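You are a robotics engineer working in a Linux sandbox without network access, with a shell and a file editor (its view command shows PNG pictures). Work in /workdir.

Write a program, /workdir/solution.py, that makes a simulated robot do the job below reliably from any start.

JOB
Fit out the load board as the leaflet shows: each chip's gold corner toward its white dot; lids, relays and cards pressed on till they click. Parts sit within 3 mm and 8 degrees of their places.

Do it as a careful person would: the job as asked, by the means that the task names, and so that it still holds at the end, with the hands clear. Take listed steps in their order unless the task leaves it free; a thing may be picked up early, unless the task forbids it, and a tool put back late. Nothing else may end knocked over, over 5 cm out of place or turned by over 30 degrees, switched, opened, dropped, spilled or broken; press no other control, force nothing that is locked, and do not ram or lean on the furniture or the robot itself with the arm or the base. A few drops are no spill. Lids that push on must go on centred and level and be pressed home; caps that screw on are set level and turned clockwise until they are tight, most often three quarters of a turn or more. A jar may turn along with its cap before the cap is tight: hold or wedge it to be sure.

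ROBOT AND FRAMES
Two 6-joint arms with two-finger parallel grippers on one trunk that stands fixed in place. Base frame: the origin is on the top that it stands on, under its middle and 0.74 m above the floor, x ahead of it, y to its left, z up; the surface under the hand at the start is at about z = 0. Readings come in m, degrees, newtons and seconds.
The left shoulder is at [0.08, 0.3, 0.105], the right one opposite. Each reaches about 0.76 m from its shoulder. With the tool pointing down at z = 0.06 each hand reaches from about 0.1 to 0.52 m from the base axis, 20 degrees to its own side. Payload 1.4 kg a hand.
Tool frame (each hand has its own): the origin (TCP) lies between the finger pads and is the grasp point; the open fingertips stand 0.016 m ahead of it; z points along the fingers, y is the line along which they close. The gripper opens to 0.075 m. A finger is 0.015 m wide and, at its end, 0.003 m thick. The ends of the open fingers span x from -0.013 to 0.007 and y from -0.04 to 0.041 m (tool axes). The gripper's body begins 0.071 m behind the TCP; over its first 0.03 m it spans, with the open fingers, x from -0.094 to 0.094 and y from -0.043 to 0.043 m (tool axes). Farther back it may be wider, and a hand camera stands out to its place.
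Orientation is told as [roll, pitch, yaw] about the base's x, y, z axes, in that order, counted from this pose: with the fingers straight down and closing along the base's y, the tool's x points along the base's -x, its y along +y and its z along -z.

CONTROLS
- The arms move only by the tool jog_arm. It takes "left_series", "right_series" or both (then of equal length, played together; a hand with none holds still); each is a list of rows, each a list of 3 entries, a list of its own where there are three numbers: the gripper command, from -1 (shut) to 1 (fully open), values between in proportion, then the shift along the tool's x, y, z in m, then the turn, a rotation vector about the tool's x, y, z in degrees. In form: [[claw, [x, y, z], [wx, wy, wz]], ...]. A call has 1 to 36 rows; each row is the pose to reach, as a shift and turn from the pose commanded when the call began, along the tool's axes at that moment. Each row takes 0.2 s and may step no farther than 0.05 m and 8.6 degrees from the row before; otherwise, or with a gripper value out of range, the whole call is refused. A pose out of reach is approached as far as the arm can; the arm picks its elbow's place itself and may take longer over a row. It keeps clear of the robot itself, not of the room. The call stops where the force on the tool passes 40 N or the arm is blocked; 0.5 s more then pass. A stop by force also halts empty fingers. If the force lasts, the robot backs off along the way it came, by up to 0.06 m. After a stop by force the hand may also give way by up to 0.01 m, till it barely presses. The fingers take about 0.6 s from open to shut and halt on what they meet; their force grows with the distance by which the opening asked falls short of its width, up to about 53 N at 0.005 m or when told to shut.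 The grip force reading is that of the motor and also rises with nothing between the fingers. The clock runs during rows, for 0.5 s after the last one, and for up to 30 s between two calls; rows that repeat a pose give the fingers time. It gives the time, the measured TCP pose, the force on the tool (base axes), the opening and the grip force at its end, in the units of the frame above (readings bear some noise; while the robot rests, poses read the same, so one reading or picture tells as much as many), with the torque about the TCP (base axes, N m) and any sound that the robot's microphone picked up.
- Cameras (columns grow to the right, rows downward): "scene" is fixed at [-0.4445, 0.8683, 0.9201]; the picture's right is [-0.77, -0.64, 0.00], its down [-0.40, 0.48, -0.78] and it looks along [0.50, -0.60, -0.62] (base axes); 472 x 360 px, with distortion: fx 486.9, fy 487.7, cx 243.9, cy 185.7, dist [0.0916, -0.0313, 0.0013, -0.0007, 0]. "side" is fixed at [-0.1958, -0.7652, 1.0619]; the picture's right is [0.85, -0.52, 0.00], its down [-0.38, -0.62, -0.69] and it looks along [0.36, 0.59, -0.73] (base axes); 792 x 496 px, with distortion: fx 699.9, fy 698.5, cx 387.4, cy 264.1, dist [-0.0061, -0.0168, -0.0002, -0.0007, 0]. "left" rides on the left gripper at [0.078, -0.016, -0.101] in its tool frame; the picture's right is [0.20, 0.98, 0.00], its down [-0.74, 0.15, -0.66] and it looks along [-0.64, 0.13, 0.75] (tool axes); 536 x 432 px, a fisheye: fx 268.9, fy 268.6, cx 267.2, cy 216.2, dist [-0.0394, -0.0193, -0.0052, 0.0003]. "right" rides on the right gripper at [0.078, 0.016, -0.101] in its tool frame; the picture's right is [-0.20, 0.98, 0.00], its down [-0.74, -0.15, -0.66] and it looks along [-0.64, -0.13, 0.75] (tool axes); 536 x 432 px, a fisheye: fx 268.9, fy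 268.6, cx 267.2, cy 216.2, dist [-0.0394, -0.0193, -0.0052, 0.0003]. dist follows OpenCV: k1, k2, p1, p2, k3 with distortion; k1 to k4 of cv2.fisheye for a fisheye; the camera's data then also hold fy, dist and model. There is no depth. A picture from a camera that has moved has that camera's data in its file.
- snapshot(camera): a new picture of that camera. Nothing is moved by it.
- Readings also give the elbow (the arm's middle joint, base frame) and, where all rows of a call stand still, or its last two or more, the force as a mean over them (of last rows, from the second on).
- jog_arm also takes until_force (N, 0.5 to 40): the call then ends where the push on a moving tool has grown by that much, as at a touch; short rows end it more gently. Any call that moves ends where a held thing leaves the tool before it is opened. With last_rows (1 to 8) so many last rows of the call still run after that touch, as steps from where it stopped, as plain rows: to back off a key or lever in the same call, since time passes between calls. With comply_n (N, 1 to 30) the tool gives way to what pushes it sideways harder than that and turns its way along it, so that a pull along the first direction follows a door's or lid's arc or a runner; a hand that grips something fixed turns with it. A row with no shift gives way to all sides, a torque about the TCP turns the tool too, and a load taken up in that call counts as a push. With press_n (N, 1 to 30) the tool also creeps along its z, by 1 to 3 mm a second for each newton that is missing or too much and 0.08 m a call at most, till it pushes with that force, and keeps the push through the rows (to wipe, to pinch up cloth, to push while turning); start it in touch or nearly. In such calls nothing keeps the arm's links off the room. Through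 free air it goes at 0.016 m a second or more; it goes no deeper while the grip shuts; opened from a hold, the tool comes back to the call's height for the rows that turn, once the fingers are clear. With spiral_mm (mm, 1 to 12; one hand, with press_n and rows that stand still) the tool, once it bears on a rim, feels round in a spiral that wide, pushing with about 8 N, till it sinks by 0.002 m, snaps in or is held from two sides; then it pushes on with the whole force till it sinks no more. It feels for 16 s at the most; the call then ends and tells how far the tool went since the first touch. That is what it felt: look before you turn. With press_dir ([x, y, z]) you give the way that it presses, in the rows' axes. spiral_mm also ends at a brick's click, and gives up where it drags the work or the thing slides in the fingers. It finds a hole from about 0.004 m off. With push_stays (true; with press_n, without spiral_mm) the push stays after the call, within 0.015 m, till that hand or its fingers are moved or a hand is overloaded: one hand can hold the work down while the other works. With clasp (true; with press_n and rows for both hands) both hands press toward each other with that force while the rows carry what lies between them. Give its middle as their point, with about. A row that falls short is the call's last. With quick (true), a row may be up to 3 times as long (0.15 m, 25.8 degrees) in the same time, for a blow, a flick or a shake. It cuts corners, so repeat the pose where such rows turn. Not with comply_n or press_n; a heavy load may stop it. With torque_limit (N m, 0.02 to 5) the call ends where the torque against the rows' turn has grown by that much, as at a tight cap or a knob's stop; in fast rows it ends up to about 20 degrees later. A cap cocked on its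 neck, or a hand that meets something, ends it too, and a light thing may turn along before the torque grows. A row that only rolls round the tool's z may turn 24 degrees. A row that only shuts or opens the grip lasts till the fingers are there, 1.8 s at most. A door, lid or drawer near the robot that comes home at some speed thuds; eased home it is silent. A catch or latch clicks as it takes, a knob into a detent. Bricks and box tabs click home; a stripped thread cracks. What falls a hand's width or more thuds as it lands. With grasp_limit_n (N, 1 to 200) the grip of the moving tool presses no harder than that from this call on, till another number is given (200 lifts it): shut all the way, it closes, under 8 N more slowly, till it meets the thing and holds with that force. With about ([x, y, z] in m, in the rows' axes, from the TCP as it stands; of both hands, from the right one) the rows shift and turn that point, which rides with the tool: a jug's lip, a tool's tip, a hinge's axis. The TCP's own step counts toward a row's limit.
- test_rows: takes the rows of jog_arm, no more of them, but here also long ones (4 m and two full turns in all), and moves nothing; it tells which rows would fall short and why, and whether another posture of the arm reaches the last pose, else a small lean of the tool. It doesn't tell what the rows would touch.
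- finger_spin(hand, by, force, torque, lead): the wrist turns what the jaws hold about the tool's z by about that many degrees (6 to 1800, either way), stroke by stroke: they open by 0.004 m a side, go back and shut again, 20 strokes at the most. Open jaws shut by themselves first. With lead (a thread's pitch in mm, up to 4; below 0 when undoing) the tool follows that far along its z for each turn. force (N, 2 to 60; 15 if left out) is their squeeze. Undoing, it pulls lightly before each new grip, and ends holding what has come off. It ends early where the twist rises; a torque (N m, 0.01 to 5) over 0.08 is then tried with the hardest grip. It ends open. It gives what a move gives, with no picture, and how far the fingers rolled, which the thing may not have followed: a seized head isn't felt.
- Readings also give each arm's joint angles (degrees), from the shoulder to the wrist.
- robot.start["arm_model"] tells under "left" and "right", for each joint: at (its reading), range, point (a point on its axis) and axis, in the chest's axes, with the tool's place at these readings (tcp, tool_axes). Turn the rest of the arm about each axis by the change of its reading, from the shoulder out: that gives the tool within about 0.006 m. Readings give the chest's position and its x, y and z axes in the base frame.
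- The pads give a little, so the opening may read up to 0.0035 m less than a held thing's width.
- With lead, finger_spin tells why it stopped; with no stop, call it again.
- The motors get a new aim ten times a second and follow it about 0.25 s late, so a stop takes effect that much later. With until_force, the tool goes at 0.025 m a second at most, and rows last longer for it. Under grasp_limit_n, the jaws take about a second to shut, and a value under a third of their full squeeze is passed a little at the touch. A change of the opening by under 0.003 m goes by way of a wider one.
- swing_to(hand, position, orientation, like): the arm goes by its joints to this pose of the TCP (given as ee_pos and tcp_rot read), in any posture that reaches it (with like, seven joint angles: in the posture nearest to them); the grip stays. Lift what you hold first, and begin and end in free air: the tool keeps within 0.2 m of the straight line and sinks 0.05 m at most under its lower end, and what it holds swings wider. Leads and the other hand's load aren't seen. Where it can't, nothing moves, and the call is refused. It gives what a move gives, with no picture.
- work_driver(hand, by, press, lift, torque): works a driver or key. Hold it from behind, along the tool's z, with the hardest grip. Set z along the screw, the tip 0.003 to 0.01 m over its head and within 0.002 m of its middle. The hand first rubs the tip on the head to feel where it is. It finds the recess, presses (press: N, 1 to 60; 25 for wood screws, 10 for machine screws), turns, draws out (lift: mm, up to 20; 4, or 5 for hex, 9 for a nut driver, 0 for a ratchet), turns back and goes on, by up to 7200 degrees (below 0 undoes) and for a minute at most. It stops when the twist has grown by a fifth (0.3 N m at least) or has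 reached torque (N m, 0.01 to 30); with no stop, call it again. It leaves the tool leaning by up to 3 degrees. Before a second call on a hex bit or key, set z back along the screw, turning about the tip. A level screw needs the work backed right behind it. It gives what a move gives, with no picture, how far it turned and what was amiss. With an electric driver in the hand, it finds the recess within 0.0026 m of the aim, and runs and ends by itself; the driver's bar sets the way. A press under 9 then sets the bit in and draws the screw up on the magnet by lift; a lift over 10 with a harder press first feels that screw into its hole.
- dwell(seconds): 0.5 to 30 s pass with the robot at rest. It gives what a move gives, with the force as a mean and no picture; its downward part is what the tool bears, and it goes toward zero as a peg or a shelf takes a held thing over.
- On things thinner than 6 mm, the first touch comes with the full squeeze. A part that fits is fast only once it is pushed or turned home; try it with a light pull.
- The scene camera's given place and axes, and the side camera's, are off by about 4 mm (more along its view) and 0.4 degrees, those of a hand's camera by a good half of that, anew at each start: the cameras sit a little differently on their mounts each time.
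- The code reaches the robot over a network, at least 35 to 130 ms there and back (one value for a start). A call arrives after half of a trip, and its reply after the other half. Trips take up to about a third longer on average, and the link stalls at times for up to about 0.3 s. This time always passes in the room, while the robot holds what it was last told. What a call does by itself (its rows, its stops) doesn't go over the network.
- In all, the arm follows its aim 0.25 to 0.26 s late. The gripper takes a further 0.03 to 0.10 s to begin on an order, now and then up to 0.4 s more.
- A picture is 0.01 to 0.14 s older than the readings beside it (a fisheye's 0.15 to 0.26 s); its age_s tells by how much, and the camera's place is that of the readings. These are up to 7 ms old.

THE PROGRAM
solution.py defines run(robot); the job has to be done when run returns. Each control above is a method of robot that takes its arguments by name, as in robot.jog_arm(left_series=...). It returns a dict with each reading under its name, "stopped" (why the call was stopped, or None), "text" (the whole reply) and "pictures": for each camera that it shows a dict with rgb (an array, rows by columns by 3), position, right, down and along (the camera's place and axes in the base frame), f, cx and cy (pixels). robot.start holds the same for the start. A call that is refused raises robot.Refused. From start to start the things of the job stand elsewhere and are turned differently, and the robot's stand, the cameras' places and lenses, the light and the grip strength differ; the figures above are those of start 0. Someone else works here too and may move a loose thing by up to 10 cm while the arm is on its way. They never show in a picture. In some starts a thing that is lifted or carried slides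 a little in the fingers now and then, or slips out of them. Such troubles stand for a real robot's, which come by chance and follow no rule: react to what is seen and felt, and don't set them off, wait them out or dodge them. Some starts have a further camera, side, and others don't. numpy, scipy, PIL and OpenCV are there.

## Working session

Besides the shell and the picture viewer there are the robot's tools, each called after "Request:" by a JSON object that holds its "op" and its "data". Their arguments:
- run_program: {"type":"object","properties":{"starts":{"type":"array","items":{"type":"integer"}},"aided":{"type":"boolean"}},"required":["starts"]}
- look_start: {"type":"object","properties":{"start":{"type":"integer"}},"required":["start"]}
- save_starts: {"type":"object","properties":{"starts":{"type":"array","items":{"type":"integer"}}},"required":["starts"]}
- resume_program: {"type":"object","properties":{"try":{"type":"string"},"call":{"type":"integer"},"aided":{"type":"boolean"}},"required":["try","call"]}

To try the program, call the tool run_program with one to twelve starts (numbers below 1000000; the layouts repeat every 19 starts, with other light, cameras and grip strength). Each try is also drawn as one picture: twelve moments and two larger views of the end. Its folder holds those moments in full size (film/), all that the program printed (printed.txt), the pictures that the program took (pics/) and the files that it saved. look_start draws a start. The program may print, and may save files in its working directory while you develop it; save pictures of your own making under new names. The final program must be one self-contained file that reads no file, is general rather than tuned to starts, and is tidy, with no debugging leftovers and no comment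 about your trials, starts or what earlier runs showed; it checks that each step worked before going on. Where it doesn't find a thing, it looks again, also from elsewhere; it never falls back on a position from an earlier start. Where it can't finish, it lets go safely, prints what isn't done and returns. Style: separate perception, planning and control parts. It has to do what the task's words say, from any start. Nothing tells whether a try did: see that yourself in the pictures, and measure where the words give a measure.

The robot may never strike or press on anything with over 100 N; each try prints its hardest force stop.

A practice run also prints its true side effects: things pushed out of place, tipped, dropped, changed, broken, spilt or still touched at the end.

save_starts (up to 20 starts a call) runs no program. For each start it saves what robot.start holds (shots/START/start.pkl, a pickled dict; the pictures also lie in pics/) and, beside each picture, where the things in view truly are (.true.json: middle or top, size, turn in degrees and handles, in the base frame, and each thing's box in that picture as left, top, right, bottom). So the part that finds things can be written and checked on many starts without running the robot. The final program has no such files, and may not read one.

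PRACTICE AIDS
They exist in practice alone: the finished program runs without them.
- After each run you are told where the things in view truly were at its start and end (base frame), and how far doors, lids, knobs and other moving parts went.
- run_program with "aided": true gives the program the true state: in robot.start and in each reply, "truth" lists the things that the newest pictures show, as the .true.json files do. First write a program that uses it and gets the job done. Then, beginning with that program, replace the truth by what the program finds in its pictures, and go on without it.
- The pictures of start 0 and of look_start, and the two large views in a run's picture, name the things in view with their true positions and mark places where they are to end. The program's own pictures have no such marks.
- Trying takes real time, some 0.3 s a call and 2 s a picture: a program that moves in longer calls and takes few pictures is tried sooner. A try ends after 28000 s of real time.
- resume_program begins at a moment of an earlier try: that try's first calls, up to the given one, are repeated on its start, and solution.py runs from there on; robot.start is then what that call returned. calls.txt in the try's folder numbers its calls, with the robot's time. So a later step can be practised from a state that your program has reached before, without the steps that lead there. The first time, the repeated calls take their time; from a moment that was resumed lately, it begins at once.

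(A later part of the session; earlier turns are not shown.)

Request:
{"op": "run_program", "data": {"starts": [380010,380011,380012,380013,380014,380015,380016,380017,380018,380019], "aided": false}}

```text
start 380010: the program ran to its end; ended at 758 s after 447 calls; force stops 0; side effects: none; picture: runs/046_start380010/film.png
truly, at the start (base frame, m): contact block middle [0.447, 0.34, 0.009], turned 11.0 degrees; chip nest middle [0.421, 0.094, 0.007], turned -49.0 degrees; set-up chip middle [0.297, -0.058, 0.025], turned -90.0 degrees; heat sink middle [0.148, -0.044, 0.014], turned -138.0 degrees; contact block middle [0.308, 0.49, 0.009], turned -177.0 degrees; chip nest middle [0.328, 0.379, 0.007], turned -31.0 degrees; set-up chip middle [0.297, -0.106, 0.025], turned 0.0 degrees; heat sink middle [0.31, -0.172, 0.014], turned -69.0 degrees; socket lid middle [0.448, 0.199, 0.005], turned -5.0 degrees; socket lid middle [0.21, 0.564, 0.005], turned 7.0 degrees; orange relay middle [0.194, 0.146, 0.015], turned 106.0 degrees; white relay middle [0.442, -0.197, 0.015], turned 0.0 degrees; orange relay middle [0.135, 0.113, 0.015], turned -57.0 degrees; orange relay middle [0.464, -0.121, 0.015], turned -113.0 degrees; red plug-in card middle [0.126, -0.133, 0.004], turned -110.0 degrees; yellow plug-in card middle [0.443, -0.033, 0.004], turned -7.0 degrees
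truly, at the end (base frame, m): contact block middle [0.264, 0.131, 0.022], turned -90.0 degrees; chip nest middle [0.264, 0.219, 0.03], turned 90.0 degrees; set-up chip middle [0.264, 0.22, 0.033], turned -90.0 degrees; heat sink middle [0.264, 0.219, 0.049], turned -139.0 degrees; contact block middle [0.264, 0.219, 0.022], turned 90.0 degrees; chip nest middle [0.264, 0.131, 0.03], turned -90.0 degrees; set-up chip middle [0.264, 0.132, 0.033], turned -90.0 degrees; heat sink middle [0.264, 0.131, 0.049], turned -39.0 degrees; socket lid middle [0.264, 0.131, 0.041], turned -90.0 degrees; socket lid middle [0.264, 0.219, 0.041], turned -90.0 degrees; orange relay middle [0.33, 0.232, 0.029], turned -90.0 degrees; white relay middle [0.33, 0.194, 0.029], turned 90.0 degrees; orange relay middle [0.33, 0.156, 0.029], turned -89.0 degrees; orange relay middle [0.33, 0.118, 0.029], turned -90.0 degrees; red plug-in card middle [0.29, 0.283, 0.04], turned -90.0 degrees; yellow plug-in card middle [0.29, 0.067, 0.039], turned -90.0 degrees
contact block on site 2: the contact block is not where it was seen; trying anew
The board is fitted out.

start 380011: the program ran to its end; ended at 924 s after 539 calls; force stops 0; side effects: none; picture: runs/046_start380011/film.png
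truly, at the start (base frame, m): contact block middle [0.094, 0.113, 0.009], turned 125.0 degrees; chip nest middle [0.237, 0.229, 0.007], turned 49.0 degrees; set-up chip middle [0.297, -0.258, 0.025], turned -90.0 degrees; heat sink middle [0.45, 0.048, 0.014], turned -96.0 degrees; contact block middle [0.45, 0.179, 0.009], turned -120.0 degrees; chip nest middle [0.337, 0.212, 0.007], turned 85.0 degrees; set-up chip middle [0.297, -0.306, 0.025], turned 0.0 degrees; heat sink middle [0.185, -0.365, 0.014], turned 157.0 degrees; socket lid middle [0.306, 0.362, 0.005], turned 161.0 degrees; socket lid middle [0.586, 0.313, 0.005], turned -107.0 degrees; orange relay middle [0.178, 0.034, 0.015], turned -18.0 degrees; white relay middle [0.036, -0.149, 0.015], turned -167.0 degrees; orange relay middle [0.443, -0.165, 0.015], turned -54.0 degrees; orange relay middle [0.554, -0.291, 0.015], turned 62.0 degrees; red plug-in card middle [0.131, -0.18, 0.004], turned 8.0 degrees; yellow plug-in card middle [0.416, -0.074, 0.004], turned -172.0 degrees
truly, at the end (base frame, m): contact block middle [0.264, 0.019, 0.022], turned -90.0 degrees; chip nest middle [0.264, -0.069, 0.03], turned 90.0 degrees; set-up chip middle [0.264, 0.019, 0.033], turned -90.0 degrees; heat sink middle [0.264, -0.069, 0.049], turned -96.0 degrees; contact block middle [0.264, -0.069, 0.022], turned 90.0 degrees; chip nest middle [0.264, 0.019, 0.03], turned 90.0 degrees; set-up chip middle [0.264, -0.069, 0.033], turned -90.0 degrees; heat sink middle [0.264, 0.019, 0.049], turned 157.0 degrees; socket lid middle [0.264, 0.019, 0.041], turned 90.0 degrees; socket lid middle [0.264, -0.069, 0.041], turned -90.0 degrees; orange relay middle [0.33, 0.032, 0.029], turned 90.0 degrees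; white relay middle [0.33, -0.006, 0.029], turned -90.0 degrees; orange relay middle [0.33, -0.044, 0.029], turned -90.0 degrees; orange relay middle [0.33, -0.082, 0.029], turned 90.0 degrees; red plug-in card middle [0.29, 0.083, 0.039], turned 90.0 degrees; yellow plug-in card middle [0.29, -0.133, 0.04], turned 90.0 degrees
The board is fitted out.

start 380012: the program ran to its end; ended at 796 s after 462 calls; force stops 0; side effects: none; picture: runs/046_start380012/film.png
truly, at the start (base frame, m): contact block middle [0.064, 0.133, 0.009], turned 110.0 degrees; chip nest middle [0.1, 0.506, 0.007], turned -102.0 degrees; set-up chip middle [0.247, -0.008, 0.025], turned -90.0 degrees; heat sink middle [0.41, 0.032, 0.014], turned 128.0 degrees; contact block middle [0.261, 0.501, 0.009], turned 100.0 degrees; chip nest middle [0.279, 0.613, 0.007], turned 163.0 degrees; set-up chip middle [0.247, -0.056, 0.025], turned 0.0 degrees; heat sink middle [0.237, -0.144, 0.014], turned 78.0 degrees; socket lid middle [0.404, 0.284, 0.005], turned -87.0 degrees; socket lid middle [0.374, 0.425, 0.005], turned -115.0 degrees; orange relay middle [0.223, 0.387, 0.015], turned 139.0 degrees; white relay middle [0.346, 0.232, 0.015], turned 32.0 degrees; orange relay middle [0.287, -0.15, 0.015], turned -90.0 degrees; orange relay middle [0.513, -0.099, 0.015], turned 80.0 degrees; red plug-in card middle [0.139, 0.003, 0.004], turned 18.0 degrees; yellow plug-in card middle [0.061, -0.135, 0.004], turned -138.0 degrees
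truly, at the end (base frame, m): contact block middle [0.214, 0.181, 0.022], turned 90.0 degrees; chip nest middle [0.214, 0.269, 0.03], turned 90.0 degrees; set-up chip middle [0.214, 0.182, 0.033], turned -90.0 degrees; heat sink middle [0.214, 0.269, 0.049], turned 159.0 degrees; contact block middle [0.214, 0.269, 0.022], turned 90.0 degrees; chip nest middle [0.214, 0.181, 0.03], turned 90.0 degrees; set-up chip middle [0.214, 0.269, 0.033], turned -90.0 degrees; heat sink middle [0.214, 0.181, 0.049], turned 108.0 degrees; socket lid middle [0.214, 0.181, 0.041], turned 90.0 degrees; socket lid middle [0.214, 0.269, 0.041], turned 90.0 degrees; orange relay middle [0.28, 0.282, 0.029], turned 90.0 degrees; white relay middle [0.28, 0.244, 0.029], turned 91.0 degrees; orange relay middle [0.28, 0.206, 0.029], turned -90.0 degrees; orange relay middle [0.28, 0.168, 0.029], turned 90.0 degrees; red plug-in card middle [0.24, 0.332, 0.039], turned -90.0 degrees; yellow plug-in card middle [0.24, 0.117, 0.04], turned -90.0 degrees
The board is fitted out.

start 380013: the program ran to its end; ended at 922 s after 517 calls; force stops 0; side effects: none; picture: runs/046_start380013/film.png
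truly, at the start (base frame, m): contact block middle [0.422, -0.011, 0.009], turned 119.0 degrees; chip nest middle [0.495, 0.229, 0.007], turned 139.0 degrees; set-up chip middle [0.297, -0.308, 0.025], turned -90.0 degrees; heat sink middle [0.427, -0.116, 0.014], turned -152.0 degrees; contact block middle [0.159, 0.101, 0.009], turned 148.0 degrees; chip nest middle [0.308, 0.131, 0.007], turned 114.0 degrees; set-up chip middle [0.297, -0.356, 0.025], turned 0.0 degrees; heat sink middle [0.403, -0.487, 0.014], turned -164.0 degrees; socket lid middle [0.375, 0.348, 0.005], turned -55.0 degrees; socket lid middle [0.136, -0.128, 0.005], turned -111.0 degrees; orange relay middle [0.399, -0.197, 0.015], turned 1.0 degrees; white relay middle [0.107, -0.382, 0.015], turned 56.0 degrees; orange relay middle [0.438, -0.178, 0.015], turned 80.0 degrees; orange relay middle [0.132, -0.247, 0.015], turned 72.0 degrees; red plug-in card middle [0.467, -0.374, 0.004], turned -167.0 degrees; yellow plug-in card middle [0.293, -0.474, 0.004], turned 71.0 degrees
truly, at the end (base frame, m): contact block middle [0.264, -0.119, 0.022], turned 90.0 degrees; chip nest middle [0.264, -0.119, 0.03], turned -90.0 degrees; heat sink middle [0.264, -0.031, 0.049], turned -152.0 degrees; contact block middle [0.264, -0.031, 0.022], turned -90.0 degrees; chip nest middle [0.264, -0.031, 0.03], turned 90.0 degrees; set-up chip middle [0.264, -0.119, 0.033], turned -90.0 degrees; heat sink middle [0.264, -0.119, 0.049], turned -165.0 degrees; socket lid middle [0.264, -0.119, 0.041], turned -90.0 degrees; socket lid middle [0.264, -0.031, 0.041], turned 90.0 degrees; orange relay middle [0.33, -0.018, 0.029], turned -90.0 degrees; white relay middle [0.33, -0.056, 0.03], turned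 89.0 degrees; orange relay middle [0.33, -0.094, 0.03], turned 90.0 degrees; orange relay middle [0.33, -0.132, 0.029], turned -90.0 degrees; red plug-in card middle [0.29, 0.033, 0.039], turned -90.0 degrees; yellow plug-in card middle [0.29, -0.183, 0.04], turned 90.0 degrees; guide bush middle [0.269, -0.537, 0.028], turned -90.0 degrees
white relay in K2: the white relay is not where it was seen; trying anew
The board is fitted out.

start 380014: the program ran to its end; ended at 829 s after 505 calls; force stops 0; side effects: none; picture: runs/046_start380014/film.png
truly, at the start (base frame, m): contact block middle [0.1, 0.638, 0.009], turned -95.0 degrees; chip nest middle [0.497, 0.683, 0.007], turned -75.0 degrees; set-up chip middle [0.297, 0.142, 0.025], turned -90.0 degrees; heat sink middle [0.46, 0.077, 0.014], turned -174.0 degrees; contact block middle [0.22, 0.663, 0.009], turned -161.0 degrees; chip nest middle [0.159, 0.498, 0.007], turned -95.0 degrees; set-up chip middle [0.297, 0.094, 0.025], turned 0.0 degrees; heat sink middle [0.102, 0.075, 0.014], turned -21.0 degrees; socket lid middle [0.293, 0.649, 0.005], turned 96.0 degrees; socket lid middle [0.334, 0.814, 0.005], turned 76.0 degrees; orange relay middle [0.46, 0.392, 0.015], turned 13.0 degrees; white relay middle [0.404, 0.384, 0.015], turned -39.0 degrees; orange relay middle [0.371, 0.55, 0.015], turned -2.0 degrees; orange relay middle [0.132, 0.193, 0.015], turned 39.0 degrees; red plug-in card middle [0.206, 0.207, 0.011], turned -59.0 degrees; yellow plug-in card middle [0.439, -0.023, 0.004], turned -171.0 degrees
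truly, at the end (base frame, m): contact block middle [0.264, 0.331, 0.022], turned -90.0 degrees; chip nest middle [0.264, 0.331, 0.03], turned -90.0 degrees; set-up chip middle [0.264, 0.42, 0.033], turned -90.0 degrees; heat sink middle [0.264, 0.331, 0.049], turned -174.0 degrees; contact block middle [0.264, 0.419, 0.022], turned 90.0 degrees; chip nest middle [0.264, 0.419, 0.03], turned 90.0 degrees; set-up chip middle [0.264, 0.331, 0.033], turned -90.0 degrees; heat sink middle [0.264, 0.419, 0.049], turned -21.0 degrees; socket lid middle [0.264, 0.419, 0.041], turned 90.0 degrees; socket lid middle [0.264, 0.331, 0.041], turned 90.0 degrees; orange relay middle [0.33, 0.356, 0.029], turned -90.0 degrees; white relay middle [0.33, 0.394, 0.029], turned -90.0 degrees; orange relay middle [0.33, 0.432, 0.029], turned -90.0 degrees; orange relay middle [0.33, 0.318, 0.029], turned -90.0 degrees; red plug-in card middle [0.29, 0.483, 0.04], turned 90.0 degrees; yellow plug-in card middle [0.29, 0.267, 0.039], turned -90.0 degrees
chip nest on site 2: the chip nest is not where it was seen; trying anew
red card in J1: the red card is not where it was seen; trying anew
The board is fitted out.

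start 380015: the program ran to its end; ended at 783 s after 467 calls; force stops 0; side effects: none; picture: runs/046_start380015/film.png
truly, at the start (base frame, m): contact block middle [0.422, 0.163, 0.009], turned -61.0 degrees; chip nest middle [0.4, 0.551, 0.007], turned 117.0 degrees; set-up chip middle [0.297, -0.058, 0.025], turned -90.0 degrees; heat sink middle [0.136, 0.059, 0.014], turned -21.0 degrees; contact block middle [0.492, 0.422, 0.009], turned -138.0 degrees; chip nest middle [0.081, 0.153, 0.007], turned 16.0 degrees; set-up chip middle [0.297, -0.106, 0.025], turned 0.0 degrees; heat sink middle [0.299, 0.016, 0.014], turned 69.0 degrees; socket lid middle [0.317, 0.412, 0.005], turned 122.0 degrees; socket lid middle [0.196, 0.485, 0.005], turned -162.0 degrees; orange relay middle [0.167, 0.226, 0.015], turned -21.0 degrees; white relay middle [0.437, -0.071, 0.015], turned 85.0 degrees; orange relay middle [0.423, -0.211, 0.015], turned 25.0 degrees; orange relay middle [0.423, 0.055, 0.015], turned -173.0 degrees; red plug-in card middle [0.019, -0.163, 0.004], turned 83.0 degrees; yellow plug-in card middle [0.099, -0.023, 0.004], turned -32.0 degrees
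truly, at the end (base frame, m): contact block middle [0.264, 0.131, 0.022], turned -90.0 degrees; chip nest middle [0.264, 0.219, 0.03], turned 90.0 degrees; set-up chip middle [0.264, 0.22, 0.033], turned -91.0 degrees; heat sink middle [0.264, 0.219, 0.049], turned -22.0 degrees; contact block middle [0.264, 0.219, 0.022], turned 90.0 degrees; chip nest middle [0.264, 0.131, 0.03], turned -90.0 degrees; set-up chip middle [0.264, 0.132, 0.033], turned -90.0 degrees; heat sink middle [0.264, 0.131, 0.049], turned 70.0 degrees; socket lid middle [0.264, 0.219, 0.041], turned 90.0 degrees; socket lid middle [0.264, 0.131, 0.041], turned 90.0 degrees; orange relay middle [0.33, 0.232, 0.029], turned 90.0 degrees; white relay middle [0.33, 0.194, 0.029], turned 89.0 degrees; orange relay middle [0.33, 0.118, 0.029], turned 90.0 degrees; orange relay middle [0.33, 0.156, 0.03], turned -90.0 degrees; red plug-in card middle [0.29, 0.283, 0.04], turned -90.0 degrees; yellow plug-in card middle [0.29, 0.067, 0.039], turned -90.0 degrees
The board is fitted out.

start 380016: the program ran to its end; ended at 658 s after 420 calls; force stops 0; side effects: none; picture: runs/046_start380016/film.png
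truly, at the start (base frame, m): contact block middle [0.115, 0.622, 0.009], turned 81.0 degrees; chip nest middle [0.191, 0.73, 0.007], turned -20.0 degrees; set-up chip middle [0.297, 0.142, 0.025], turned -90.0 degrees; heat sink middle [0.095, 0.024, 0.014], turned 78.0 degrees; contact block middle [0.41, 0.683, 0.009], turned 168.0 degrees; chip nest middle [0.442, 0.783, 0.007], turned 171.0 degrees; set-up chip middle [0.297, 0.094, 0.025], turned 0.0 degrees; heat sink middle [0.463, 0.014, 0.014], turned -7.0 degrees; socket lid middle [0.4, 0.579, 0.005], turned 109.0 degrees; socket lid middle [0.301, 0.575, 0.005], turned -50.0 degrees; orange relay middle [0.441, 0.29, 0.015], turned -98.0 degrees; white relay middle [0.462, 0.161, 0.015], turned 157.0 degrees; orange relay middle [0.158, 0.153, 0.015], turned -105.0 degrees; orange relay middle [0.164, 0.241, 0.015], turned 131.0 degrees; red plug-in card middle [0.39, 0.078, 0.028], turned 0.0 degrees; yellow plug-in card middle [0.386, 0.469, 0.004], turned 177.0 degrees
truly, at the end (base frame, m): contact block middle [0.264, 0.419, 0.022], turned 90.0 degrees; chip nest middle [0.264, 0.419, 0.03], turned -90.0 degrees; set-up chip middle [0.264, 0.332, 0.033], turned -90.0 degrees; heat sink middle [0.264, 0.419, 0.049], turned 79.0 degrees; contact block middle [0.264, 0.331, 0.022], turned 90.0 degrees; chip nest middle [0.264, 0.331, 0.03], turned 90.0 degrees; set-up chip middle [0.264, 0.42, 0.033], turned -90.0 degrees; heat sink middle [0.264, 0.331, 0.049], turned -5.0 degrees; socket lid middle [0.264, 0.331, 0.041], turned 90.0 degrees; socket lid middle [0.264, 0.419, 0.041], turned -90.0 degrees; orange relay middle [0.33, 0.356, 0.029], turned -90.0 degrees; white relay middle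 [0.33, 0.394, 0.03], turned -91.0 degrees; orange relay middle [0.33, 0.432, 0.029], turned -90.0 degrees; orange relay middle [0.33, 0.318, 0.029], turned 90.0 degrees; red plug-in card middle [0.29, 0.483, 0.04], turned 90.0 degrees; yellow plug-in card middle [0.29, 0.267, 0.039], turned -90.0 degrees
The board is fitted out.

start 380017: the program ran to its end; ended at 794 s after 503 calls; force stops 0; side effects: none; picture: runs/046_start380017/film.png
truly, at the start (base frame, m): contact block middle [0.417, 0.363, 0.009], turned 115.0 degrees; chip nest middle [0.226, 0.694, 0.007], turned 41.0 degrees; set-up chip middle [0.289, 0.128, 0.025], turned -89.0 degrees; heat sink middle [0.267, -0.03, 0.014], turned 11.0 degrees; contact block middle [0.112, 0.688, 0.009], turned 141.0 degrees; chip nest middle [0.143, 0.538, 0.007], turned 170.0 degrees; set-up chip middle [0.29, 0.08, 0.025], turned 1.0 degrees; heat sink middle [0.39, 0.201, 0.014], turned 37.0 degrees; socket lid middle [0.431, 0.562, 0.005], turned 64.0 degrees; socket lid middle [0.13, 0.426, 0.005], turned 21.0 degrees; orange relay middle [0.447, 0.086, 0.011], turned 51.0 degrees; white relay middle [0.433, 0.151, 0.008], turned 76.0 degrees; orange relay middle [0.163, 0.157, 0.015], turned -111.0 degrees; orange relay middle [0.157, 0.34, 0.015], turned -106.0 degrees; red plug-in card middle [0.195, 0.015, 0.004], turned -163.0 degrees; yellow plug-in card middle [0.511, 0.058, 0.004], turned 148.0 degrees
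truly, at the end (base frame, m): contact block middle [0.264, 0.331, 0.022], turned 90.0 degrees; chip nest middle [0.264, 0.331, 0.03], turned -90.0 degrees; set-up chip middle [0.263, 0.331, 0.033], turned -90.0 degrees; heat sink middle [0.264, 0.331, 0.049], turned 41.0 degrees; contact block middle [0.264, 0.419, 0.022], turned 90.0 degrees; chip nest middle [0.264, 0.419, 0.03], turned 90.0 degrees; set-up chip middle [0.264, 0.419, 0.033], turned -90.0 degrees; heat sink middle [0.264, 0.419, 0.049], turned 37.0 degrees; socket lid middle [0.264, 0.331, 0.041], turned -90.0 degrees; socket lid middle [0.264, 0.419, 0.041], turned -90.0 degrees; orange relay middle [0.33, 0.356, 0.029], turned 90.0 degrees; white relay middle [0.33, 0.394, 0.029], turned 90.0 degrees; orange relay middle [0.33, 0.432, 0.029], turned -91.0 degrees; orange relay middle [0.33, 0.318, 0.029], turned 91.0 degrees; red plug-in card middle [0.29, 0.484, 0.04], turned 90.0 degrees; yellow plug-in card middle [0.29, 0.267, 0.04], turned -90.0 degrees
The board is fitted out.

start 380018: the program ran to its end; ended at 833 s after 488 calls; force stops 0; side effects: none; picture: runs/046_start380018/film.png
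truly, at the start (base frame, m): contact block middle [0.375, 0.221, 0.009], turned -13.0 degrees; chip nest middle [0.275, 0.196, 0.007], turned -158.0 degrees; set-up chip middle [0.297, -0.258, 0.025], turned -90.0 degrees; heat sink middle [0.438, -0.062, 0.014], turned 131.0 degrees; contact block middle [0.136, 0.037, 0.009], turned 72.0 degrees; chip nest middle [0.169, 0.275, 0.007], turned 113.0 degrees; set-up chip middle [0.297, -0.306, 0.025], turned 0.0 degrees; heat sink middle [0.2, -0.388, 0.014], turned -98.0 degrees; socket lid middle [0.356, 0.326, 0.005], turned 169.0 degrees; socket lid middle [0.418, 0.137, 0.005], turned -141.0 degrees; orange relay middle [0.113, -0.088, 0.015], turned -141.0 degrees; white relay middle [0.179, -0.182, 0.015], turned 25.0 degrees; orange relay middle [0.389, -0.025, 0.015], turned 67.0 degrees; orange relay middle [0.528, -0.304, 0.015], turned -50.0 degrees; red plug-in card middle [0.49, -0.381, 0.004], turned 162.0 degrees; yellow plug-in card middle [0.282, -0.382, 0.012], turned 62.0 degrees
truly, at the end (base frame, m): contact block middle [0.264, 0.019, 0.022], turned -90.0 degrees; chip nest middle [0.264, 0.019, 0.03], turned -90.0 degrees; set-up chip middle [0.264, 0.019, 0.033], turned -91.0 degrees; heat sink middle [0.264, -0.069, 0.049], turned 130.0 degrees; contact block middle [0.264, -0.069, 0.022], turned 90.0 degrees; chip nest middle [0.264, -0.069, 0.03], turned 90.0 degrees; set-up chip middle [0.264, -0.07, 0.033], turned -91.0 degrees; heat sink middle [0.264, 0.019, 0.049], turned -99.0 degrees; socket lid middle [0.264, 0.019, 0.041], turned 90.0 degrees; socket lid middle [0.264, -0.069, 0.041], turned 90.0 degrees; orange relay middle [0.33, 0.032, 0.029], turned -90.0 degrees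; white relay middle [0.33, -0.006, 0.029], turned -90.0 degrees; orange relay middle [0.33, -0.044, 0.029], turned 90.0 degrees; orange relay middle [0.33, -0.082, 0.029], turned 90.0 degrees; red plug-in card middle [0.29, 0.083, 0.039], turned -90.0 degrees; yellow plug-in card middle [0.29, -0.133, 0.04], turned 90.0 degrees
chip nest on site 1: the fingers missed the part; trying anew
chip nest on site 1: the chip nest is not where it was seen; trying anew
The board is fitted out.

start 380019: the program ran to its end; ended at 877 s after 511 calls; force stops 0; side effects: none; picture: runs/046_start380019/film.png
truly, at the start (base frame, m): contact block middle [0.338, 0.319, 0.009], turned 77.0 degrees; chip nest middle [0.203, 0.335, 0.007], turned 176.0 degrees; set-up chip middle [0.297, -0.158, 0.025], turned -90.0 degrees; heat sink middle [0.4, 0.066, 0.014], turned -156.0 degrees; contact block middle [0.415, 0.371, 0.009], turned -126.0 degrees; chip nest middle [0.301, 0.426, 0.007], turned -47.0 degrees; set-up chip middle [0.297, -0.206, 0.025], turned 0.0 degrees; heat sink middle [0.48, -0.26, 0.014], turned 57.0 degrees; socket lid middle [0.533, 0.397, 0.005], turned 100.0 degrees; socket lid middle [0.421, 0.16, 0.005], turned 45.0 degrees; orange relay middle [0.397, 0.003, 0.015], turned 2.0 degrees; white relay middle [0.444, -0.178, 0.015], turned 2.0 degrees; orange relay middle [0.137, -0.187, 0.015], turned -104.0 degrees; orange relay middle [0.566, -0.146, 0.015], turned -38.0 degrees; red plug-in card middle [0.153, -0.292, 0.004], turned 37.0 degrees; yellow plug-in card middle [0.176, 0.098, 0.004], turned -149.0 degrees
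truly, at the end (base frame, m): contact block middle [0.264, 0.031, 0.022], turned 90.0 degrees; chip nest middle [0.264, 0.031, 0.03], turned 90.0 degrees; set-up chip middle [0.264, 0.119, 0.033], turned -90.0 degrees; heat sink middle [0.264, 0.119, 0.049], turned -155.0 degrees; contact block middle [0.264, 0.119, 0.022], turned -90.0 degrees; chip nest middle [0.264, 0.119, 0.03], turned -90.0 degrees; set-up chip middle [0.264, 0.03, 0.033], turned -90.0 degrees; heat sink middle [0.264, 0.031, 0.049], turned 57.0 degrees; socket lid middle [0.264, 0.031, 0.041], turned 90.0 degrees; socket lid middle [0.264, 0.119, 0.041], turned 90.0 degrees; orange relay middle [0.33, 0.132, 0.029], turned 90.0 degrees; white relay middle [0.33, 0.094, 0.029], turned -90.0 degrees; orange relay middle [0.33, 0.056, 0.03], turned -89.0 degrees; orange relay middle [0.33, 0.018, 0.029], turned -90.0 degrees; red plug-in card middle [0.29, 0.183, 0.04], turned -90.0 degrees; yellow plug-in card middle [0.29, -0.033, 0.04], turned -90.0 degrees
contact block on site 1: the contact block is not where it was seen; trying anew
red card in J1: the red card is not where it was seen; trying anew
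The board is fitted out.
```

View /workdir/runs/046_start380013/film.png

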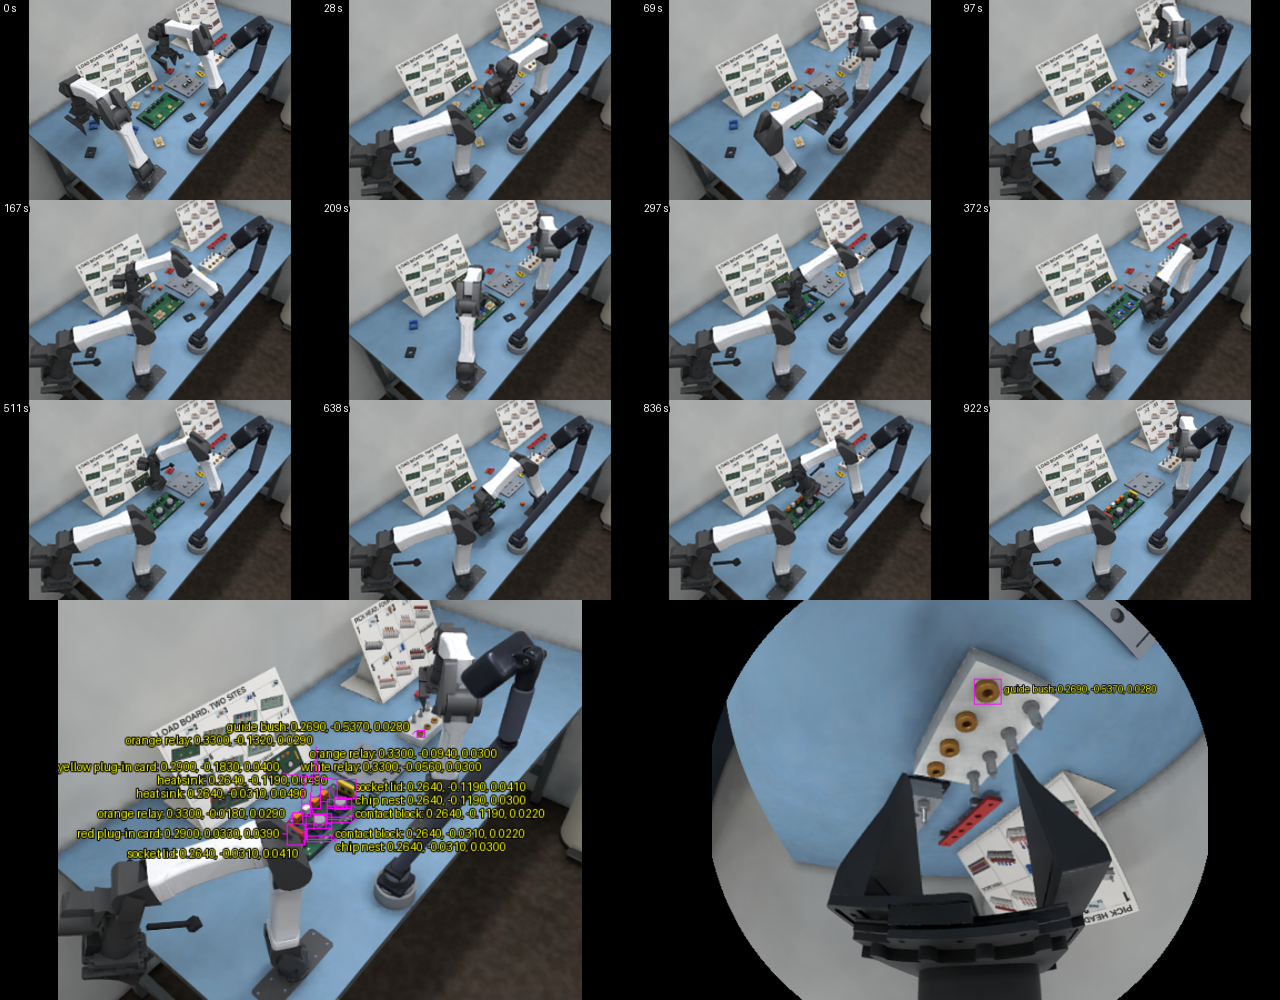

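```bash
cd /workdir/runs/046_start380013; ls; ls film; ls pics | wc -l; ls pics | tail -12; cat printed.txt
```

```text
calls.txt
film
film.png
pics
printed.txt
solution.py
00_0s.png
01_28s.png
02_69s.png
03_97s.png
04_167s.png
05_209s.png
06_297s.png
07_372s.png
08_511s.png
09_638s.png
10_836s.png
11_922s.png
214
536_right.json
536_right.png
544_right.json
544_right.png
551_right.json
551_right.png
553_right.json
553_right.png
555_right.json
555_right.png
566_right.json
566_right.png
white relay in K2: the white relay is not where it was seen; trying anew
The board is fitted out.
```

```bash
cd /workdir/runs/046_start380013; head -3 calls.txt; awk 'NR>=150 && NR<=235' calls.txt | cut -c1-110; ls pics/*.png | sed 's/pics\///' | tr '\n' ' '; cat pics/536_right.json
```

```text
1 1.9 s swing_to
2 5.9 s jog_arm
3 6.7 s swing_to
150 299.8 s jog_arm
151 299.9 s snapshot
152 305.9 s jog_arm
153 312.3 s jog_arm
154 312.4 s snapshot
155 314.7 s jog_arm
156 315.7 s jog_arm
157 316.9 s jog_arm
158 318.1 s jog_arm
159 321.7 s jog_arm
160 321.7 s snapshot
161 322.8 s jog_arm
162 323.8 s jog_arm
163 325.6 s jog_arm
164 326.6 s jog_arm
165 327.8 s jog_arm
166 329.1 s jog_arm
167 330.8 s jog_arm
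168 334.4 s jog_arm
169 334.4 s snapshot
170 336.7 s jog_arm
171 337.7 s jog_arm
172 338.9 s jog_arm
173 340.1 s jog_arm
174 347.1 s jog_arm
175 347.2 s snapshot
176 348.5 s jog_arm
177 349.7 s jog_arm
178 350.9 s jog_arm
179 351.0 s snapshot
180 352.3 s jog_arm
181 353.5 s jog_arm
182 354.7 s jog_arm
183 356.2 s jog_arm
184 357.2 s jog_arm
185 358.2 s jog_arm
186 359.2 s jog_arm
187 360.6 s jog_arm
188 360.6 s snapshot
189 362.8 s jog_arm
190 365.8 s jog_arm
191 365.9 s snapshot
192 368.1 s jog_arm
193 369.1 s jog_arm
194 370.1 s jog_arm
195 371.8 s jog_arm
196 373.0 s jog_arm
197 379.4 s jog_arm
198 379.5 s snapshot
199 380.9 s jog_arm
200 382.1 s jog_arm
201 383.3 s jog_arm
202 383.4 s snapshot
203 384.6 s jog_arm
204 385.8 s jog_arm
205 387.0 s jog_arm
206 388.6 s jog_arm
207 389.5 s jog_arm
208 390.7 s jog_arm
209 391.9 s jog_arm
210 392.9 s jog_arm
211 393.9 s jog_arm
212 395.3 s jog_arm
213 395.4 s snapshot
214 396.9 s jog_arm
215 403.5 s jog_arm
216 407.9 s jog_arm
217 408.0 s snapshot
218 410.3 s jog_arm
219 411.2 s jog_arm
220 412.2 s jog_arm
221 413.4 s jog_arm
222 414.6 s jog_arm
223 421.6 s jog_arm
224 421.7 s snapshot
225 423.1 s jog_arm
226 424.3 s jog_arm
227 424.4 s snapshot
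228 425.8 s jog_arm
229 427.4 s jog_arm
230 428.4 s jog_arm
231 429.6 s jog_arm
232 430.8 s jog_arm
233 431.8 s jog_arm
234 432.9 s jog_arm
235 434.3 s jog_arm
000_left.png 000_right.png 000_scene.png 000_side.png 006_left.png 010_right.png 013_right.png 015_right.png 018_right.png 020_right.png 023_right.png 026_right.png 031_left.png 033_left.png 035_left.png 038_left.png 040_left.png 043_left.png 047_left.png 049_left.png 052_left.png 056_right.png 058_right.png 060_right.png 063_right.png 069_left.png 075_left.png 077_left.png 084_left.png 089_right.png 095_right.png 097_right.png 108_right.png 113_left.png 119_left.png 121_left.png 128_left.png 132_left.png 140_left.png 143_left.png 151_left.png 157_right.png 159_right.png 162_right.png 169_right.png 172_right.png 181_right.png 184_right.png 191_right.png 201_right.png 207_right.png 211_right.png 221_right.png 224_right.png 232_right.png 236_right.png 248_right.png 252_left.png 260_left.png 263_left.png 272_left.png 278_right.png 286_right.png 289_right.png 296_right.png 299_right.png 308_right.png 310_right.png 316_right.png 319_right.png 327_right.png 330_right.png 341_right.png 345_right.png 355_right.png 359_right.png 363_right.png 371_right.png 380_right.png 387_right.png 396_right.png 404_right.png 406_right.png 418_right.png 421_right.png 429_right.png 432_right.png 451_right.png 456_left.png 462_right.png 470_right.png 478_right.png 486_right.png 489_right.png 500_right.png 503_right.png 511_right.png 518_right.png 520_right.png 523_right.png 533_right.png 536_right.png 544_right.png 551_right.png 553_right.png 555_right.png 566_right.png {"position": [0.2752, -0.4703, 0.1898], "right": [-0.8608, 0.4974, -0.1081], "down": [0.4417, 0.8355, 0.3269], "along": [0.2529, 0.2337, -0.9389], "f": 268.9, "cx": 267.2,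 "cy": 216.2, "fy": 268.6, "dist": [-0.0394, -0.0193, -0.0052, 0.0003], "model": "fisheye", "age_s": 0.255}
```

```bash
cd /workdir/runs/046_start380013/pics; python -c "
from PIL import Image, ImageDraw
n=['157_right','162_right','169_right','181_right','184_right','191_right','201_right','207_right','211_right']
W=Image.new('RGB',(536*3,432*3))
for i,k in enumerate(n):
    im=Image.open(k+'.png').convert('RGB'); ImageDraw.Draw(im).text((5,5),k,fill=(255,255,0)); W.paste(im,((i%3)*536,(i//3)*432))
W.save('/tmp/m13.png')"
```

```text
(no output)
```

View /tmp/m13.png

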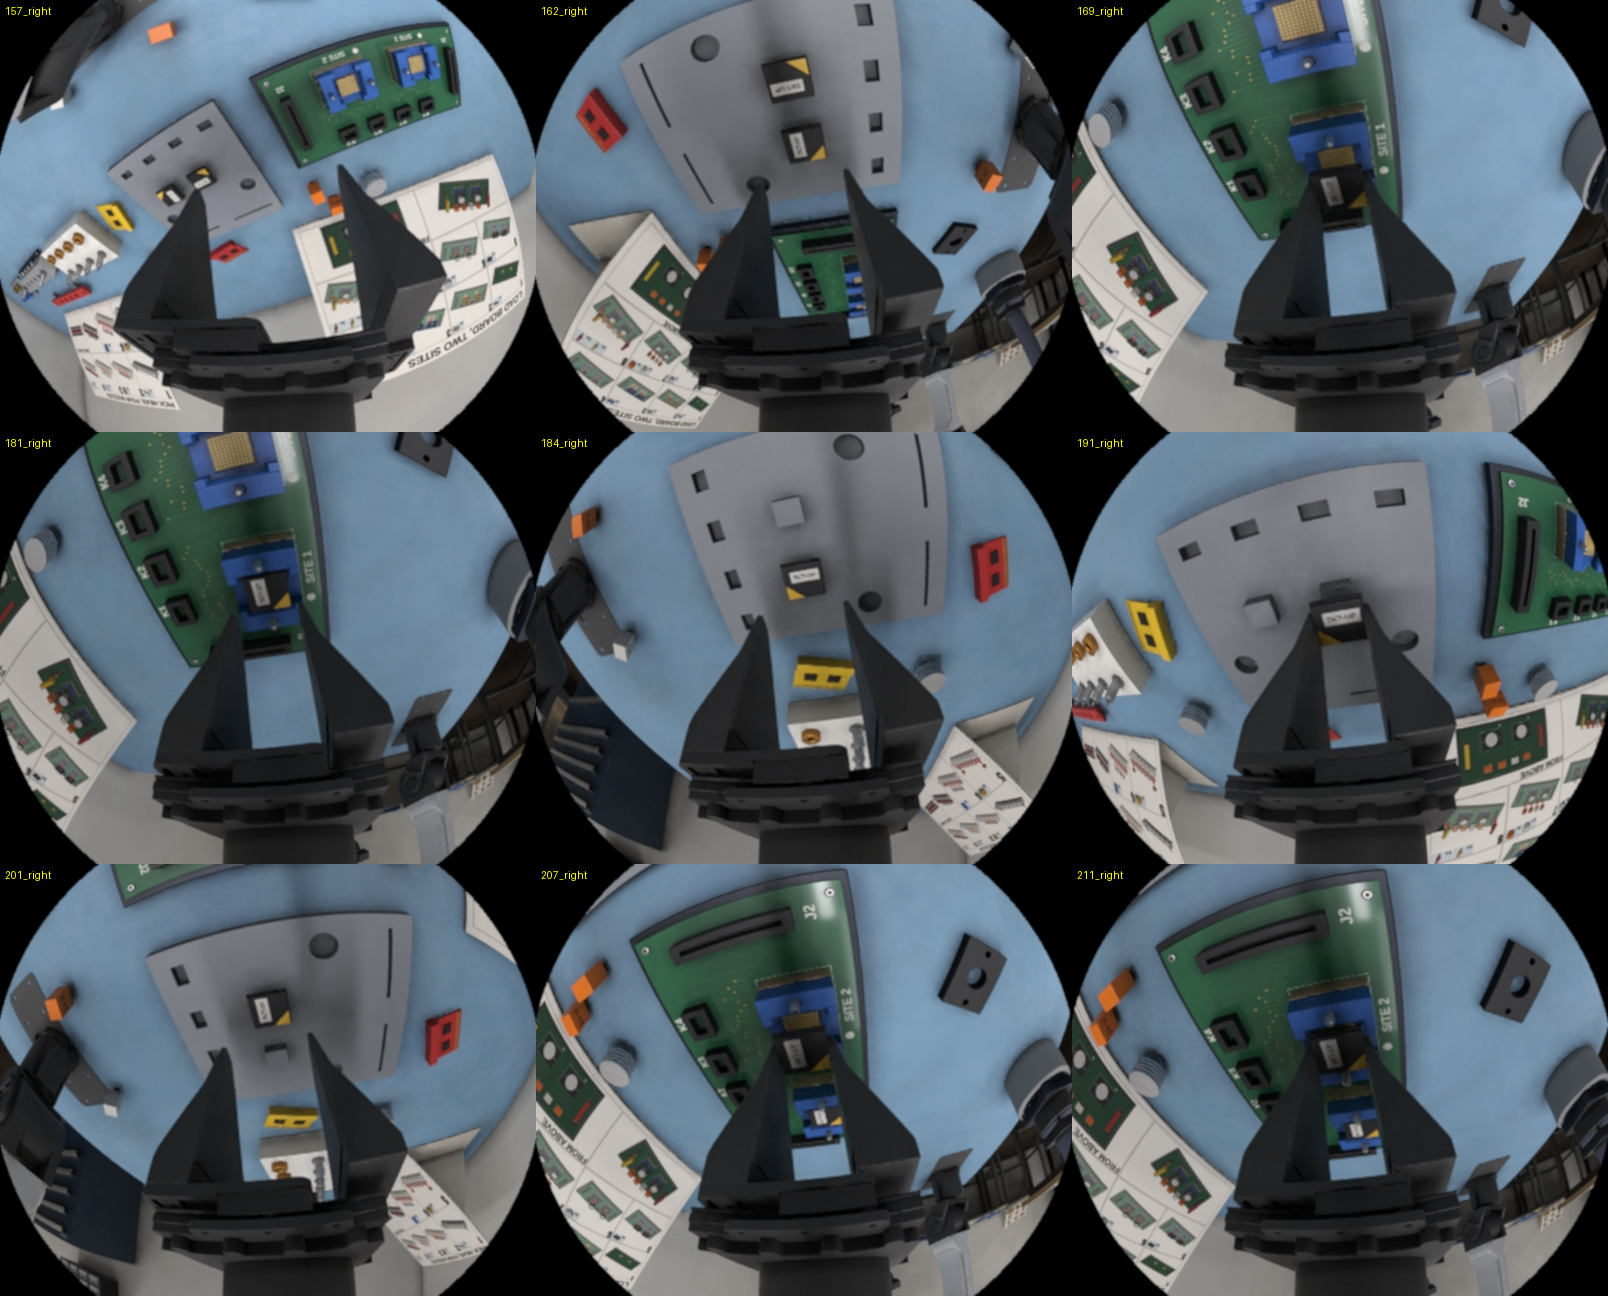

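```bash
cd /workdir; cmp solution.py dev/bak/solution_v2.py && cmp solution.py runs/046_start380019/solution.py && echo same; grep -nE "^(import|from) " solution.py; echo ---; grep -nE "open\(|pickle|imwrite|imread|\.save\(|np\.load|truth|#D|TODO|debug|sleep" solution.py; echo ---; grep -niE "trial|start [0-9]|layout|earlier run|practice" solution.py; echo ---; grep -n "print(" solution.py; python -m py_compile solution.py && echo compiles; for d in runs/045_* runs/046_*; do echo "$d: $(grep -v 'fitted out' $d/printed.txt | tr '\n' '|')"; done
```

```text
same
6:import contextlib
7:import copy
8:import itertools
9:from collections import namedtuple
11:import cv2
12:import numpy as np
13:from scipy.ndimage import gaussian_filter1d
14:from scipy.spatial import cKDTree
15:from scipy.spatial.transform import Rotation
---
---
---
2939:            print(f"{step.name}: {trouble}; trying anew")
2970:                print(f"{step.name}: {trouble}")
2983:            print(f"The arms could not be parked: {trouble}")
2985:        print("Not done: " + ", ".join(undone) if undone else "The board is fitted out.")
2994:        print(f"The job had to be broken off: {trouble}")
compiles
runs/045_start380000: 
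runs/045_start380001: orange relay in K1: stopped in row 18 (left hand): the held thing left the tool; the commanded pose is now the measured one; trying anew|
runs/045_start380002: contact block on site 1: the contact block is not where it was seen; trying anew|
runs/045_start380003: contact block on site 2: the contact block is not where it was seen; trying anew|
runs/045_start380004: 
runs/045_start380005: 
runs/045_start380006: contact block on site 2: the contact block is not where it was seen; trying anew|
runs/045_start380007: 
runs/045_start380008: white relay in K2: the white relay is not where it was seen; trying anew|
runs/045_start380009: orange relay in K4: out of reach; trying anew|
runs/046_start380010: contact block on site 2: the contact block is not where it was seen; trying anew|
runs/046_start380011: 
runs/046_start380012: 
runs/046_start380013: white relay in K2: the white relay is not where it was seen; trying anew|
runs/046_start380014: chip nest on site 2: the chip nest is not where it was seen; trying anew|red card in J1: the red card is not where it was seen; trying anew|
runs/046_start380015: 
runs/046_start380016: 
runs/046_start380017: 
runs/046_start380018: chip nest on site 1: the fingers missed the part; trying anew|chip nest on site 1: the chip nest is not where it was seen; trying anew|
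runs/046_start380019: contact block on site 1: the contact block is not where it was seen; trying anew|red card in J1: the red card is not where it was seen; trying anew|
```

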